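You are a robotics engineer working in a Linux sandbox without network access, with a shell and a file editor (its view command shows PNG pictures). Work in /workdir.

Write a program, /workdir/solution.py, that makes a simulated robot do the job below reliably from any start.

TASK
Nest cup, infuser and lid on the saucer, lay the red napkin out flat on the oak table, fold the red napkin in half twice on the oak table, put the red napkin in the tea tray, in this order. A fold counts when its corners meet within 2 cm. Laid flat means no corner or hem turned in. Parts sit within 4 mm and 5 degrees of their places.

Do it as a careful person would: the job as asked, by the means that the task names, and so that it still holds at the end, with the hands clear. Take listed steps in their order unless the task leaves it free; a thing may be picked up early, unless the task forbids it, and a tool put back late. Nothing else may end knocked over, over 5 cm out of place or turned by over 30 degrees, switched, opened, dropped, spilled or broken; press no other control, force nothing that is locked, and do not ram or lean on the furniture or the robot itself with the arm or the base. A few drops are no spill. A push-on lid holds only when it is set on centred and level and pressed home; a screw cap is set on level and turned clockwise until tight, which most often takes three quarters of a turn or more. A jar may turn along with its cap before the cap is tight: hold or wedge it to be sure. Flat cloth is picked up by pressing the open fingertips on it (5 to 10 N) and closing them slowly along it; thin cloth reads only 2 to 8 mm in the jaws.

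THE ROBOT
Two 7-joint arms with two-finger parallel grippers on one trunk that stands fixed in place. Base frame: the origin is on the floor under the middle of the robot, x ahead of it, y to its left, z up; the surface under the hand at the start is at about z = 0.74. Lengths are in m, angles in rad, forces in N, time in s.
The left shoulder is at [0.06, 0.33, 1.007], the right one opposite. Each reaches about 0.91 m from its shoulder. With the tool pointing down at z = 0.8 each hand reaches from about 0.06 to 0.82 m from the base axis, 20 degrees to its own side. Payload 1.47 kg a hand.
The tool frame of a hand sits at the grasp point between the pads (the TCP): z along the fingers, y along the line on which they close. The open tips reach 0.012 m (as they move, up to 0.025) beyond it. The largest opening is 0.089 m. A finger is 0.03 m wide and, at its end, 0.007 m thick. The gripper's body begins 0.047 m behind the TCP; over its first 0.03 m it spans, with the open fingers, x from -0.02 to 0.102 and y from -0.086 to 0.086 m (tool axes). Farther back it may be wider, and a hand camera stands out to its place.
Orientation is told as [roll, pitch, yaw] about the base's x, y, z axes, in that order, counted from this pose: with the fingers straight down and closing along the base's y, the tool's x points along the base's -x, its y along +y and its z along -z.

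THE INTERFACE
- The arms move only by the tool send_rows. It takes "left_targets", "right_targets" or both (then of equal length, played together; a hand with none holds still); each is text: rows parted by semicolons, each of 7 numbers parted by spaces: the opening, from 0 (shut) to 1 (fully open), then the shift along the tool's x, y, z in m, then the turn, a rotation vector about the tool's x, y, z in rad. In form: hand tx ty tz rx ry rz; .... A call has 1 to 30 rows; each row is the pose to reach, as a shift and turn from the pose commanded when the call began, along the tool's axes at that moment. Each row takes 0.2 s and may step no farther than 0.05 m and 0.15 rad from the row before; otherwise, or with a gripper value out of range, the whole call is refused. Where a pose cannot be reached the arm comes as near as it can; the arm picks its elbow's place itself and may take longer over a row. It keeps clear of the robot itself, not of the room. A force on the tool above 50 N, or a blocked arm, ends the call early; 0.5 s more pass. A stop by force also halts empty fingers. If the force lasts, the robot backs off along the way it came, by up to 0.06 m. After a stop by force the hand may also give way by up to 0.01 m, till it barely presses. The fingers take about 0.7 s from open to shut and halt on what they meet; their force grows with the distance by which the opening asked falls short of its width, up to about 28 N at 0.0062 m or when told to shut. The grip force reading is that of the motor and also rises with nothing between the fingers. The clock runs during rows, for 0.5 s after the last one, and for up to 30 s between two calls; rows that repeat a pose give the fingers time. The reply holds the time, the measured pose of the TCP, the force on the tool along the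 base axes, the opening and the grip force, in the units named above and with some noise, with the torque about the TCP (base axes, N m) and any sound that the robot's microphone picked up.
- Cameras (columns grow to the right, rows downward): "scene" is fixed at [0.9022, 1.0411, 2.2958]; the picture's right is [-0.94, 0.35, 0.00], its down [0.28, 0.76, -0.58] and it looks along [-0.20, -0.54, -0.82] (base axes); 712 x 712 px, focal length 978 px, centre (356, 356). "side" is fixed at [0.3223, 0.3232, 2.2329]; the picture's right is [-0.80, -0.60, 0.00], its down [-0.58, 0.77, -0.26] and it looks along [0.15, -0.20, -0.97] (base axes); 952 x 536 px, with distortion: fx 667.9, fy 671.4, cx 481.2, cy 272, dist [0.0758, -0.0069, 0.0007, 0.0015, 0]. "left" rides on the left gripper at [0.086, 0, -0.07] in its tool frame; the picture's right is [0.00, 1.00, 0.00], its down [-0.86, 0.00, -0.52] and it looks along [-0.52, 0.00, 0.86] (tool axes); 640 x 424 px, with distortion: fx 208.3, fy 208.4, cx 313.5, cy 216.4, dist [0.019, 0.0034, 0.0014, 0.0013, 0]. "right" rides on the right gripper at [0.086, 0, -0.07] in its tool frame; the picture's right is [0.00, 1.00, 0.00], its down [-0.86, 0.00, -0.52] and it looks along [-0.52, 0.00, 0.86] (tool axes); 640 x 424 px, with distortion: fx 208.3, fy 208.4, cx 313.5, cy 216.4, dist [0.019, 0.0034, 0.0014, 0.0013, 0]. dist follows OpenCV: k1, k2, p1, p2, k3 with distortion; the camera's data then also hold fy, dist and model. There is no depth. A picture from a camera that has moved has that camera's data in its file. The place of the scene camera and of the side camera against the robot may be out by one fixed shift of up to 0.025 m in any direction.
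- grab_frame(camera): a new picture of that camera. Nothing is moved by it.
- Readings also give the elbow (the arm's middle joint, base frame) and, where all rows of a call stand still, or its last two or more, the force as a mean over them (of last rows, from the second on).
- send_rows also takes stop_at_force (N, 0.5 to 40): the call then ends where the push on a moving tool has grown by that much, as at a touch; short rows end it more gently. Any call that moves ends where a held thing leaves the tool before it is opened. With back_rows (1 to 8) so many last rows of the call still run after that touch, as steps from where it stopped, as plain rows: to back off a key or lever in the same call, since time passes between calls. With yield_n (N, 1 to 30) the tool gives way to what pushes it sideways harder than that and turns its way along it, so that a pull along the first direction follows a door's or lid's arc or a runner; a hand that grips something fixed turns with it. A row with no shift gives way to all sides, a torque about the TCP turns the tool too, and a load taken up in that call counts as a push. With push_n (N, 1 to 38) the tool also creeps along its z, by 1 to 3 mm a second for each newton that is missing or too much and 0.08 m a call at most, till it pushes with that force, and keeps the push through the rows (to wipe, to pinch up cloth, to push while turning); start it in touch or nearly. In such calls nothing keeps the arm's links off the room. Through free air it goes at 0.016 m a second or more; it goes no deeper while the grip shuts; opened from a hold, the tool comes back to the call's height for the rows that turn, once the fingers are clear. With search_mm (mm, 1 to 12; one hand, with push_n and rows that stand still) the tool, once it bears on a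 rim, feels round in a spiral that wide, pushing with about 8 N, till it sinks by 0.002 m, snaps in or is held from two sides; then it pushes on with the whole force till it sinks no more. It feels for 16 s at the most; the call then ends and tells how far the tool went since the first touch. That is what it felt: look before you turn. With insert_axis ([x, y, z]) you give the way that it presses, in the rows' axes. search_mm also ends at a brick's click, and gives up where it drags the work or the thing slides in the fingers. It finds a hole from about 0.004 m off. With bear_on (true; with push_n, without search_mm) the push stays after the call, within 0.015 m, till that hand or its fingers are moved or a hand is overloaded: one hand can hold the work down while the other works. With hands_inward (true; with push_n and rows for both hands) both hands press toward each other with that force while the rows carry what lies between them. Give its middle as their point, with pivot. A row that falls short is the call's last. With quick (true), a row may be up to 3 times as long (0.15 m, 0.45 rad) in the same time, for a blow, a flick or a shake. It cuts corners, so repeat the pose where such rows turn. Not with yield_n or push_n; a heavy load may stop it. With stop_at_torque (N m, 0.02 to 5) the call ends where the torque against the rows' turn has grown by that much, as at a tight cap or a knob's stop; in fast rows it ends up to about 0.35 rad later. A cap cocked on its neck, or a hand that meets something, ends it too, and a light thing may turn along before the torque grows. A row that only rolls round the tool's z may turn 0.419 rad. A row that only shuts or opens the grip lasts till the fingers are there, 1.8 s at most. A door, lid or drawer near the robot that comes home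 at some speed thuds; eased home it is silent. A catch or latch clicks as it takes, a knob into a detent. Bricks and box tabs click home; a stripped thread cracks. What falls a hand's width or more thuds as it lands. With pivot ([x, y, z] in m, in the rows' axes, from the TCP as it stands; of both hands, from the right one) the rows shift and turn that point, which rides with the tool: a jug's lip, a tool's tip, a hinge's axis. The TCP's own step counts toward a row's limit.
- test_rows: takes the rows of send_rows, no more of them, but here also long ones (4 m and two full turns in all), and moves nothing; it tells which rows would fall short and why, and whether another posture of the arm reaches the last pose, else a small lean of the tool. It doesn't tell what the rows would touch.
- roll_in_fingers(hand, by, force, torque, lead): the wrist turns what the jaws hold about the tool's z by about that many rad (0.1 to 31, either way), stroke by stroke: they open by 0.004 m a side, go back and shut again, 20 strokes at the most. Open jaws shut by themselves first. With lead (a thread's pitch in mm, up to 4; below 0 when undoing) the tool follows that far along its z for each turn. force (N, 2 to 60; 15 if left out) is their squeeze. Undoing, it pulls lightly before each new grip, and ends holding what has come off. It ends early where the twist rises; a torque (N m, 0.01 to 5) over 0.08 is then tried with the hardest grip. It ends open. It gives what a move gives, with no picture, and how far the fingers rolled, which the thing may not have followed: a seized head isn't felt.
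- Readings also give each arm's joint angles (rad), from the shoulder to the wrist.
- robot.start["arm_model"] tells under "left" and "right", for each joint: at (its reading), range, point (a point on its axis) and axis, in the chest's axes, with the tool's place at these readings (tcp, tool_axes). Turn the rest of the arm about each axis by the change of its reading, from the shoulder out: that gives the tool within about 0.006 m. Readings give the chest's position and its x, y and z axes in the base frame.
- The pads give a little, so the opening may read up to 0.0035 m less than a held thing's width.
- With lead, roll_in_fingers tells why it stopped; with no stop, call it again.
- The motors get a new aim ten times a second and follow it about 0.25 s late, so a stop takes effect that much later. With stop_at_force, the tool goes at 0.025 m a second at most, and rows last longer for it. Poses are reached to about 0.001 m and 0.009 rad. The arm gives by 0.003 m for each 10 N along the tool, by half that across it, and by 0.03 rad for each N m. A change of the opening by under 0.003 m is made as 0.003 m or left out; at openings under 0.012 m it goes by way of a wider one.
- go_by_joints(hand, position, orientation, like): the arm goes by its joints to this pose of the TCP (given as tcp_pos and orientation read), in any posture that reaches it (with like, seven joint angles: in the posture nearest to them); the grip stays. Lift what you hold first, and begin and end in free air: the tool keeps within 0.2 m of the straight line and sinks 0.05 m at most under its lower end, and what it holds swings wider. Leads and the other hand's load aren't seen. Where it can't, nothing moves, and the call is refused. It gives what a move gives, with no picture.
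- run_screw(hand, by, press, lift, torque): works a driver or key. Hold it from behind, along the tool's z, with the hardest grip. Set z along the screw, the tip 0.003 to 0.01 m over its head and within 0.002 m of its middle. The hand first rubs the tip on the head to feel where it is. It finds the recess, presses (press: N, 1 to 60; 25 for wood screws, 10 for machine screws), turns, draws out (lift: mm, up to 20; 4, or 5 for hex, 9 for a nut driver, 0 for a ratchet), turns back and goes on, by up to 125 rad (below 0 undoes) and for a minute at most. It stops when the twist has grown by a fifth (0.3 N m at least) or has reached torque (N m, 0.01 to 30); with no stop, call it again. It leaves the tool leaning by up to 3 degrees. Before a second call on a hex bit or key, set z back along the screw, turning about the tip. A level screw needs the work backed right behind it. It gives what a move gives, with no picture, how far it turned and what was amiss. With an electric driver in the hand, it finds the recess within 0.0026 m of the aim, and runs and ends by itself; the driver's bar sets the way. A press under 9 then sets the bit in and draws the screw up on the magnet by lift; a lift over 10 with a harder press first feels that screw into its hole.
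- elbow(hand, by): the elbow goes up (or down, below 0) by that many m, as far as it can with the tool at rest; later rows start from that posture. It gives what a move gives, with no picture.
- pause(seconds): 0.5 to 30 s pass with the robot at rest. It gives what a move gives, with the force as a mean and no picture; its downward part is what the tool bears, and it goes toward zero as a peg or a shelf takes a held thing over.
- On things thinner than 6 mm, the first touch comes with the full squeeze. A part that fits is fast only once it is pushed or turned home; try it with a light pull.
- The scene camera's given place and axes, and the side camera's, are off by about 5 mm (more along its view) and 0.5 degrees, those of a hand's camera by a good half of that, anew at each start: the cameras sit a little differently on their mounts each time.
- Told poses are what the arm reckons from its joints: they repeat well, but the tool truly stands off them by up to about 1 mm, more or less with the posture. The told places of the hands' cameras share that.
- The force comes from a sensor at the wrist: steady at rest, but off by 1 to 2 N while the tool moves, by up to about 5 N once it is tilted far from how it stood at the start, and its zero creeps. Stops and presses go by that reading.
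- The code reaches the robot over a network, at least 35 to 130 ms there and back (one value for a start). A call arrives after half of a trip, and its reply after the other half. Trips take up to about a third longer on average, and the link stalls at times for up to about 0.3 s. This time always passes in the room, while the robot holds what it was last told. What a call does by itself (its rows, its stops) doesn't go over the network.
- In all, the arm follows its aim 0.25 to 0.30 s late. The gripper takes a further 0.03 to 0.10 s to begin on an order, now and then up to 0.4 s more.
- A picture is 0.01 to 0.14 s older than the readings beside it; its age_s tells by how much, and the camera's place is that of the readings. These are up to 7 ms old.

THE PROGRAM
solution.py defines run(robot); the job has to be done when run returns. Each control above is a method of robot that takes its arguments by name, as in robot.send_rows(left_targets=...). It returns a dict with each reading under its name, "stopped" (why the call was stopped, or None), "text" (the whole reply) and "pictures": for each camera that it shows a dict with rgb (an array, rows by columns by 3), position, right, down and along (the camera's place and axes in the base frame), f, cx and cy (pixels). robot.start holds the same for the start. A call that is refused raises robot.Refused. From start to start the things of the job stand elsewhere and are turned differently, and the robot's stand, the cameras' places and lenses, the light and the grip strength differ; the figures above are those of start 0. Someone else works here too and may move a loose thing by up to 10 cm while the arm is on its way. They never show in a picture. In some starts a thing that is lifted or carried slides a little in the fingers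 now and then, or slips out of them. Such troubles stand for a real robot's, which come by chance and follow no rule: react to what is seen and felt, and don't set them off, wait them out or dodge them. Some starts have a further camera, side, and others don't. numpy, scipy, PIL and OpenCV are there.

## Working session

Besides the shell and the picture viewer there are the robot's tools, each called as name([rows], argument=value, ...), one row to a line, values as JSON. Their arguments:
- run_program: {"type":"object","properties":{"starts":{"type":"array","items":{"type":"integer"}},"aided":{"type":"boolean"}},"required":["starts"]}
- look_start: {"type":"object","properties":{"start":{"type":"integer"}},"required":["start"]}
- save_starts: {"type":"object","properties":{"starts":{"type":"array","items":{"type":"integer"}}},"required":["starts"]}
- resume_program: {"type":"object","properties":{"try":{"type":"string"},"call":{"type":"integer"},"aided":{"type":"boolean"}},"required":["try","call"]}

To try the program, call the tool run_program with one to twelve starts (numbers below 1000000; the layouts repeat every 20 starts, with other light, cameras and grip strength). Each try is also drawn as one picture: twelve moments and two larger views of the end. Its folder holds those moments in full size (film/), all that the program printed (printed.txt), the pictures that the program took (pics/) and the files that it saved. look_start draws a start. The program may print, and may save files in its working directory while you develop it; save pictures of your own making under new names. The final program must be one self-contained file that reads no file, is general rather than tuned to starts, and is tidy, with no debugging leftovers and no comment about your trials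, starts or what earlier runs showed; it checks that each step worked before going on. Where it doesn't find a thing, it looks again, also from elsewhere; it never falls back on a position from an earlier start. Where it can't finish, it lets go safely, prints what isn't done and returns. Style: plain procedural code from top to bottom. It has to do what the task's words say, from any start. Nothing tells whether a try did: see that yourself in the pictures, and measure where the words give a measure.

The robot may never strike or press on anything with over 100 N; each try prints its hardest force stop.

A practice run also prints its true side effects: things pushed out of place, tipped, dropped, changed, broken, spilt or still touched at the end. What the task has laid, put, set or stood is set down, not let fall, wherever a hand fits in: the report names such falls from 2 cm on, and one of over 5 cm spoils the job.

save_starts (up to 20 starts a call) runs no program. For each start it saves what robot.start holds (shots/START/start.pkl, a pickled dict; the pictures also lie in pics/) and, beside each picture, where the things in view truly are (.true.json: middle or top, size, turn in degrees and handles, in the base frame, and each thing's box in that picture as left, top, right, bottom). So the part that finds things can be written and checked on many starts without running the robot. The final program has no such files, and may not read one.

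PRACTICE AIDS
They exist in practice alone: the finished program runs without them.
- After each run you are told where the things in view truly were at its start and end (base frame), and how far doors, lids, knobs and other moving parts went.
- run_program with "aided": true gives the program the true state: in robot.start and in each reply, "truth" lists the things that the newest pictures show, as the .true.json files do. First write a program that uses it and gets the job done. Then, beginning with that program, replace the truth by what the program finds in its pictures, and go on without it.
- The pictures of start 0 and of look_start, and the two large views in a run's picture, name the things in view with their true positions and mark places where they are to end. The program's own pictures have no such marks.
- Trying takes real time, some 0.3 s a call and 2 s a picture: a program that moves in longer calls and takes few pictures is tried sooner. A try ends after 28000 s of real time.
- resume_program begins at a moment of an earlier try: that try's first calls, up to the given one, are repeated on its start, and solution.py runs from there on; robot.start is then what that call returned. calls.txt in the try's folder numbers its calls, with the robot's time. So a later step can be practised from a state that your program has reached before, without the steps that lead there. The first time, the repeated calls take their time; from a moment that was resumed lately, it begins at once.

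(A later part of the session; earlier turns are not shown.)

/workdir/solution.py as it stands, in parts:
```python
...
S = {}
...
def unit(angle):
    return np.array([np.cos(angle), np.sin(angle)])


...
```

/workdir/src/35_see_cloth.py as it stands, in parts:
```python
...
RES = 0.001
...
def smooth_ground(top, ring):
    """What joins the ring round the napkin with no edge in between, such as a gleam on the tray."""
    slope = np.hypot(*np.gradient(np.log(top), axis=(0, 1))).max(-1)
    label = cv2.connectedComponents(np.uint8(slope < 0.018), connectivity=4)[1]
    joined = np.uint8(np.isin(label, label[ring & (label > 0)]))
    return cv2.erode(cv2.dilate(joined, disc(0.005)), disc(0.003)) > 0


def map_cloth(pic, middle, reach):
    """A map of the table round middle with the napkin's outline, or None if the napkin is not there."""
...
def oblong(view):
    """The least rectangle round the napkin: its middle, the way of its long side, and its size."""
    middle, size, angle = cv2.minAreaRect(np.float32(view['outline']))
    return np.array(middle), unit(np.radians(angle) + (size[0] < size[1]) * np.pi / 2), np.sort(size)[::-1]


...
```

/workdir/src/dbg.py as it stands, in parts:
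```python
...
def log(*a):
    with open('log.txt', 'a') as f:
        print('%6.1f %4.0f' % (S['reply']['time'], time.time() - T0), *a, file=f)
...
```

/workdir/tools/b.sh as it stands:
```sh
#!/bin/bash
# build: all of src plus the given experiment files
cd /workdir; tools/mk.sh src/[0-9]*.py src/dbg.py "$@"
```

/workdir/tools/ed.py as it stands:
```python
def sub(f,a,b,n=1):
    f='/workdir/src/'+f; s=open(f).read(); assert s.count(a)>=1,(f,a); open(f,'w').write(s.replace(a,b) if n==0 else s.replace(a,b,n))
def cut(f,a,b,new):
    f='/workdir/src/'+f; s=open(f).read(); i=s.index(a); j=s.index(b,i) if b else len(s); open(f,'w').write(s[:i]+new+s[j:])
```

View /workdir/view/m.png

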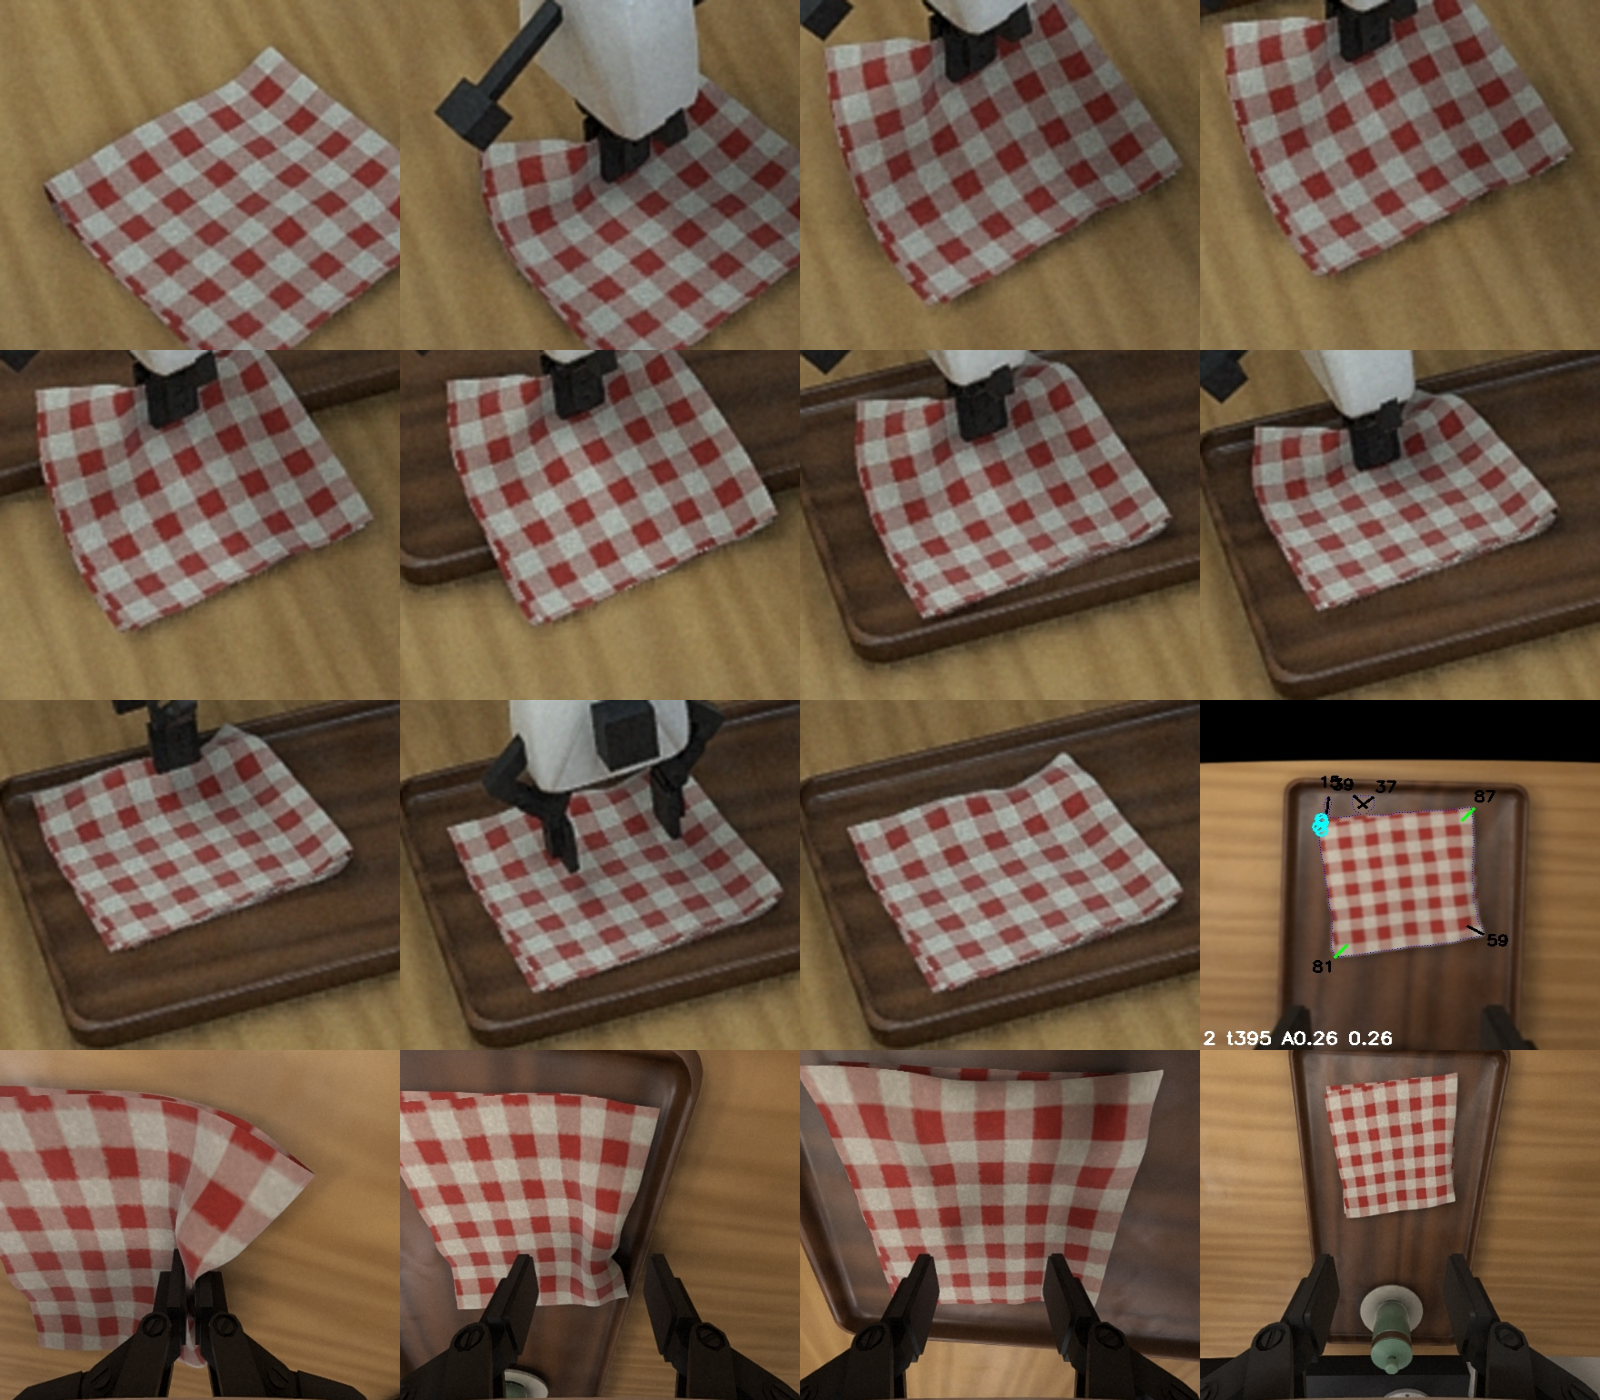

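```bash
cd /workdir; sed -n 1,75p src/35_see_cloth.py; python - <<'E'
import glob,re,numpy as np
for f in sorted(glob.glob('runs/206_*/log.txt')):
    last=None
    for l in open(f):
        if 'TRUE  napkin' in l: last=eval(l[l.index('{'):])
        if 'flat?' in l and last:
            c=np.array(last['own_corners']); d=np.sort(np.linalg.norm(c[:,None]-c,axis=-1)[np.triu_indices(4,1)])
            L=np.array(re.search(r'\[(.*?)\]',l).group(1).split(),float); o=[float(x) for x in re.search(r'out (\S+) (\S+)',l).groups()]
            ok=L.min()>0.322 and max(map(abs,o))<0.011
            if not ok and L.min()>0.30: print(f[9:16],l[:6],'L',(L*1000).round().astype(int),'out',(np.array(o)*1000).round(),l[l.rindex('['):].strip(),'| true',(d*1000).round().astype(int),'z',((c[:,2]-.74)*1000).round().astype(int),last['lies_open'],last['top_z'])
E
```

```text
# ---------------------------------------------------------------- seeing the napkin

RES = 0.001
PERIOD = 0.0298
SLIVER = 0.0035
TRUE_CORNER = 0.8


def disc(radius):
    n = 2 * int(round(radius / RES)) + 1
    return cv2.getStructuringElement(cv2.MORPH_ELLIPSE, (n, n))


def local_mean(values, where, width):
    small = lambda image: cv2.GaussianBlur(cv2.resize(np.float32(image), None, fx=0.125, fy=0.125, interpolation=cv2.INTER_AREA), (0, 0), width / RES / 8)
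    mean = (small(values * where) + 1e-4 * np.median(values[where])) / (small(where) + 1e-4)
    return cv2.resize(mean, values.shape[::-1])


def smooth_ground(top, ring):
    """What joins the ring round the napkin with no edge in between, such as a gleam on the tray."""
    slope = np.hypot(*np.gradient(np.log(top), axis=(0, 1))).max(-1)
    label = cv2.connectedComponents(np.uint8(slope < 0.018), connectivity=4)[1]
    joined = np.uint8(np.isin(label, label[ring & (label > 0)]))
    return cv2.erode(cv2.dilate(joined, disc(0.005)), disc(0.003)) > 0


def map_cloth(pic, middle, reach):
    """A map of the table round middle with the napkin's outline, or None if the napkin is not there."""
    n = int(2 * reach / RES) // 8 * 8
    corner, z = np.asarray(middle[:2]) - reach, ground(middle) + 0.001
    free = np.zeros(pic['rgb'].shape[:2], np.uint8)
    free[2:int(pic['cy']) + 28, 2:-2] = 1
    seen = topview(pic, corner, (n, n), RES, z, free) > 0
    top = cv2.GaussianBlur(topview(pic, corner, (n, n), RES, z).astype(np.float32), (0, 0), 1) + 8
    redness, yellowness = np.log(top[..., 0] / top[..., 1]), np.log(top[..., 1] / top[..., 2])
    table = seen & (corner[1] + RES * np.arange(n) < S['edge'] + 0.004)
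    if table.sum() < 5000:
        return None
    dye = redness - yellowness
    plain, strongest = np.percentile(dye[table], [10, 99.7])
    red = cv2.morphologyEx(np.uint8(table & (dye > plain + np.clip(0.65 * (strongest - plain), 0.42, 0.65))), cv2.MORPH_OPEN, disc(0.002))
    count, label, stats, _ = cv2.connectedComponentsWithStats(cv2.dilate(red, disc(0.02)))
    if red.sum() < 300:
        return None
    red &= label == 1 + stats[1:, cv2.CC_STAT_AREA].argmax()
    away = cv2.distanceTransform(1 - red, cv2.DIST_L2, 3) * RES
    core = cv2.morphologyEx(red, cv2.MORPH_CLOSE, disc(0.012)) > 0
    bare = table & (away > 0.038)
    if bare.sum() < 300:
        return None
    not_oak = bare & (yellowness < 0.7 * np.median(yellowness[bare]))
    table[(not_oak.sum(1) > 0.6 * bare.sum(1)) & (corner[0] + RES * np.arange(n) < 0.28)] = False
    ring, pale = table & bare & (away < 0.085), core & (away > 0.003)
    if ring.sum() < 300 or pale.sum() < 100:
        return None
    low, high = local_mean(yellowness, pale, 0.05), local_mean(yellowness, ring, 0.03)
    cover = (high - yellowness) / np.maximum(high - low, 0.08)
    tray = tray_room(corner + RES * np.moveaxis(np.mgrid[:n, :n], 0, -1)) < -0.008
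    if min((tray & ring).sum(), (tray & core).sum()) > 300:
        dark, bright = (np.median(top[tray & part, 0]) for part in (ring, core))
        cover[tray] = ((top[..., 0] - dark) / (bright - dark) * ~smooth_ground(top, ring))[tray]
    cover = np.maximum(cover, dye - local_mean(dye, ring, 0.03)) * table * (away < 0.044)
    mask = cv2.morphologyEx(np.uint8((cover > 0.5) | (cv2.erode(np.uint8(core), disc(0.003)) > 0)), cv2.MORPH_OPEN, disc(0.002))
    outline = max(cv2.findContours(mask, cv2.RETR_EXTERNAL, cv2.CHAIN_APPROX_NONE)[0], key=cv2.contourArea)
    mask = cv2.drawContours(mask * 0, [outline], 0, 1, -1)
    outline = corner + RES * outline[:, 0, ::-1]
    if np.sum(outline[:, 0] * np.roll(outline[:, 1], -1) - outline[:, 1] * np.roll(outline[:, 0], -1)) < 0:
        outline = outline[::-1]
    return {'corner': corner, 'mask': np.float32(mask), 'seen': np.float32(seen), 'outline': outline, 'red': np.clip(redness, -1, 1.5),
            'area': mask.sum() * RES ** 2, 'middle': corner + RES * np.argwhere(mask).mean(0),
            'whole': bool(seen[cv2.dilate(mask, disc(0.006)) > 0].all()), 'top': top}


def sample(view, layer, pts):
start60 1474.9 L [329 311 326 331] out [-6. 20.] [0.88, 0.94, 0.88, 0.68, 0.67] | true [310 315 325 330 445 461] z [8 3 7 1] 0.98 0.748
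start62  829.2 L [312 334 333 334] out [-5. 19.] [0.97, 0.96, 0.95, 0.73, 0.71] | true [317 320 334 337 447 477] z [1 1 1 1] 1.0 0.746
start62  885.9 L [323 322 314 332] out [-6. 21.] [0.94, 0.95, 0.46, 0.69, 0.68] | true [307 321 326 334 450 460] z [1 1 1 1] 0.98 0.755
start62  995.0 L [334 324 334 331] out [-19.   6.] [0.94, 0.93, 0.94, 0.95] | true [326 331 334 335 469 469] z [1 1 4 1] 0.98 0.758
start62 1121.9 L [331 312 333 335] out [-3. 21.] [0.96, 0.95, 0.91, 0.62, 0.66] | true [319 322 332 336 453 472] z [4 1 1 1] 1.0 0.746
start63  638.4 L [333 327 307 334] out [-7.  7.] [0.95, 0.95, 0.97, 0.6] | true [315 328 332 334 458 467] z [ 1  2 10  3] 0.97 0.756
start63  694.1 L [331 336 325 329] out [-32.   5.] [0.96, 0.96, 0.85, 0.9, 0.89, 0.71] | true [326 329 334 336 467 470] z [1 3 3 2] 0.99 0.747
start63 1212.5 L [330 325 332 314] out [-6. 17.] [0.96, 0.89, 0.95, 0.58] | true [313 321 329 332 444 472] z [ 5  3  1 14] 0.98 0.754
start63 1270.3 L [319 328 332 334] out [-6. 11.] [0.95, 0.97, 0.95, 0.78] | true [315 325 334 337 458 468] z [ 5  4  1 14] 0.99 0.754
start67  408.5 L [332 330 313 332] out [-5. 15.] [0.96, 0.95, 0.95, 0.67] | true [313 318 333 334 450 467] z [2 1 4 1] 0.99 0.748
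start69  652.9 L [328 330 311 327] out [-5. 14.] [0.94, 0.95, 0.87, 0.66, 0.63] | true [312 316 321 323 423 475] z [ 1 12  1  1] 0.98 0.752
start71  810.0 L [328 330 331 303] out [-5. 12.] [0.95, 0.63, 0.93, 0.94] | true [289 329 332 332 440 466] z [1 2 3 1] 0.97 0.756
start71 1328.3 L [324 309 330 330] out [-13.  25.] [0.48, 0.96, 0.94, 0.91] | true [311 326 329 330 440 476] z [ 1  1  1 10] 0.97 0.754
start71 1349.5 L [325 309 330 330] out [-14.  25.] [0.47, 0.96, 0.95, 0.91] | true [311 326 329 330 440 476] z [ 1  1  1 10] 0.97 0.754
start71 1406.0 L [334 320 328 332] out [-19.   8.] [0.96, 0.94, 0.87, 0.88] | true [319 329 332 332 456 472] z [1 1 1 9] 0.97 0.756
start71 1454.8 L [336 325 333 328] out [-13.   6.] [0.94, 0.94, 0.95, 0.88] | true [324 331 333 334 459 476] z [3 1 1 9] 0.99 0.752
start74 1106.2 L [330 330 311 319] out [-6. 11.] [0.59, 0.94, 0.99, 0.57] | true [294 314 317 329 442 445] z [25  1  8 23] 0.97 0.765
start75  610.6 L [333 327 331 331] out [-17.   6.] [0.96, 0.94, 0.93, 0.91] | true [327 329 330 334 462 472] z [4 4 3 8] 0.99 0.757
start75  971.6 L [328 313 334 328] out [-3. 19.] [0.93, 0.93, 0.93, 0.66, 0.65] | true [316 318 326 330 442 470] z [1 1 3 1] 0.98 0.747
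start76  839.8 L [332 325 332 312] out [-6. 17.] [0.94, 0.93, 0.94, 0.66, 0.64] | true [311 319 322 329 439 466] z [ 1 14 10  1] 0.98 0.756
start76  901.6 L [329 305 329 330] out [-5. 15.] [0.96, 0.83, 0.95, 0.92] | true [290 315 325 329 421 467] z [4 1 2 1] 0.97 0.757
start76 1087.1 L [316 329 335 332] out [-12.   9.] [0.97, 0.76, 0.93, 0.95] | true [319 330 333 333 461 470] z [1 1 6 1] 0.96 0.753
start78  250.5 L [312 334 335 333] out [-6.  5.] [0.96, 0.97, 0.86, 0.95] | true [311 331 335 335 461 466] z [8 1 1 1] 0.99 0.753
start78  362.5 L [333 328 306 332] out [-2. 12.] [0.95, 0.96, 0.97, 0.59] | true [307 313 334 336 436 474] z [1 1 1 1] 0.99 0.754
start79  376.3 L [329 333 313 327] out [-5. 15.] [0.96, 0.98, 0.9, 0.59] | true [314 320 328 334 449 467] z [ 1 12  1  9] 0.98 0.752
start79  431.6 L [332 334 318 328] out [-3. 14.] [0.97, 0.98, 0.93, 0.64] | true [314 324 331 334 451 470] z [ 2 12  1 10] 0.99 0.752
start79  758.8 L [324 315 330 329] out [-6. 14.] [0.94, 0.97, 0.86, 0.62, 0.56] | true [308 315 329 331 446 461] z [1 1 1 1] 0.98 0.751
start79  817.2 L [328 315 333 332] out [-5. 18.] [0.98, 0.97, 0.88, 0.65, 0.65] | true [314 320 329 336 450 468] z [1 1 2 1] 1.0 0.748
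start79  926.7 L [333 320 312 316] out [-3. 20.] [0.96, 0.88, 0.67, 0.66, 0.69, 0.69] | true [303 315 317 318 424 461] z [1 1 1 1] 0.98 0.748
start79  987.3 L [317 330 332 333] out [-6. 16.] [0.97, 0.95, 0.95, 0.68, 0.68] | true [314 320 332 333 443 475] z [1 1 1 1] 1.0 0.749
start79 1043.9 L [330 312 334 331] out [-5. 20.] [0.95, 0.95, 0.96, 0.66, 0.64] | true [318 319 330 333 448 471] z [1 1 1 1] 0.98 0.746
```

```bash
cd /workdir; cat > exp/off2.py <<'E'
import json, sys
def load(f, shift=np.zeros(3)):
    j = json.load(open(f + '.json')); j = {k: np.array(v) if isinstance(v, list) else v for k, v in j.items()}
    j['rgb'] = cv2.imread(f + '.png')[:, :, ::-1].copy(); return j
S.update(reply={'time': 0}, edge=0.444, tray=np.array([0.495, -0.3]), folds=2); S['tray way'] = unit(np.radians(178.5))
v = map_cloth(load('runs/207_start31/pics/311_right'), np.array([0.6, -0.3]), 0.36)
im = np.uint8(np.clip(v['top'] - 8, 0, 255)); raw = im.copy()
for p in v['outline']: im[tuple(np.int32(np.round((p - v['corner']) / RES)))] = (0, 255, 0)
print(oblong(v)[2])
cv2.imwrite('view/m.png', cv2.resize(np.hstack([x[220:500, 220:500][::-1, ::-1, ::-1] for x in (raw, im)]), None, fx=2.5, fy=2.5))
E
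tools/b.sh exp/off2.py; python solution.py; sed -n 76,164p src/35_see_cloth.py | grep -n "def outermost" -A6
```

```text
built
[0.2063 0.1729]
40:def outermost(view, way):
41-    return view['outline'][(view['outline'] @ way).argmax()]
42-
43-
44-def top_corner(view, outward):
45-    """The corner of the topmost layer that points this way, told by its checks, and how like a corner it is."""
46-    tip = outermost(view, outward)
```

View /workdir/view/m.png

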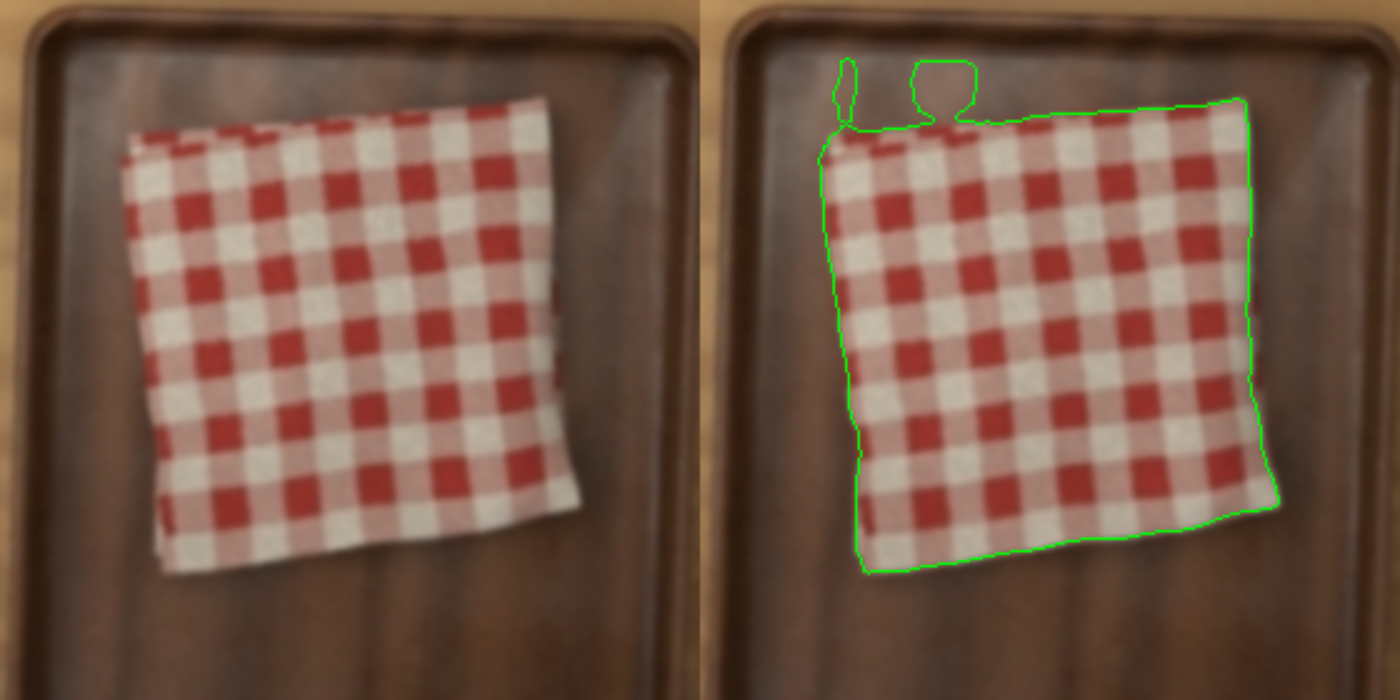

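```bash
cd /workdir; PYTHONPATH=tools python - <<'E'
from ed import *
sub('35_see_cloth.py','''def smooth_ground(top, ring):
    """What joins the ring round the napkin with no edge in between, such as a gleam on the tray."""
    slope = np.hypot(*np.gradient(np.log(top), axis=(0, 1))).max(-1)
    label = cv2.connectedComponents(np.uint8(slope < 0.018), connectivity=4)[1]
    joined = np.uint8(np.isin(label, label[ring & (label > 0)]))
''','''def smooth_ground(top, bare):
    """What joins the bare ground round the napkin with no edge in between, such as a gleam on the tray."""
    slope = np.hypot(*np.gradient(np.log(top), axis=(0, 1))).max(-1)
    label = cv2.connectedComponents(np.uint8(slope < 0.018), connectivity=4)[1]
    joined = np.uint8(np.isin(label, label[bare & (label > 0)]))
''')
sub('35_see_cloth.py','''        cover[tray] = ((top[..., 0] - dark) / (bright - dark) * ~smooth_ground(top, ring))[tray]
''','''        light = (top[..., 0] - dark) / (bright - dark)
        cover[tray] = (light * ~smooth_ground(top, ring | (tray & (away > 0.024) & (away < 0.085) & (light < 0.8))))[tray]
        DBG.update(light=light, sm=smooth_ground(top, ring), away=away, cover=cover)  # dbg
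''')
E
echo "DBG = {}" >> src/dbg.py
cat >> exp/off2.py <<'E'
g = lambda a: np.repeat(np.uint8(np.clip(a, 0, 1) * 255)[..., None], 3, -1)
cv2.imwrite('view/m.png', cv2.resize(np.hstack([x[220:500, 220:500][::-1, ::-1, ::-1] for x in (im, g(DBG['light']), g(DBG['sm']), g(DBG['cover']))]), None, fx=1.5, fy=1.5))
E
tools/b.sh exp/off2.py; python solution.py
```

```text
built
[0.1789 0.1735]
```

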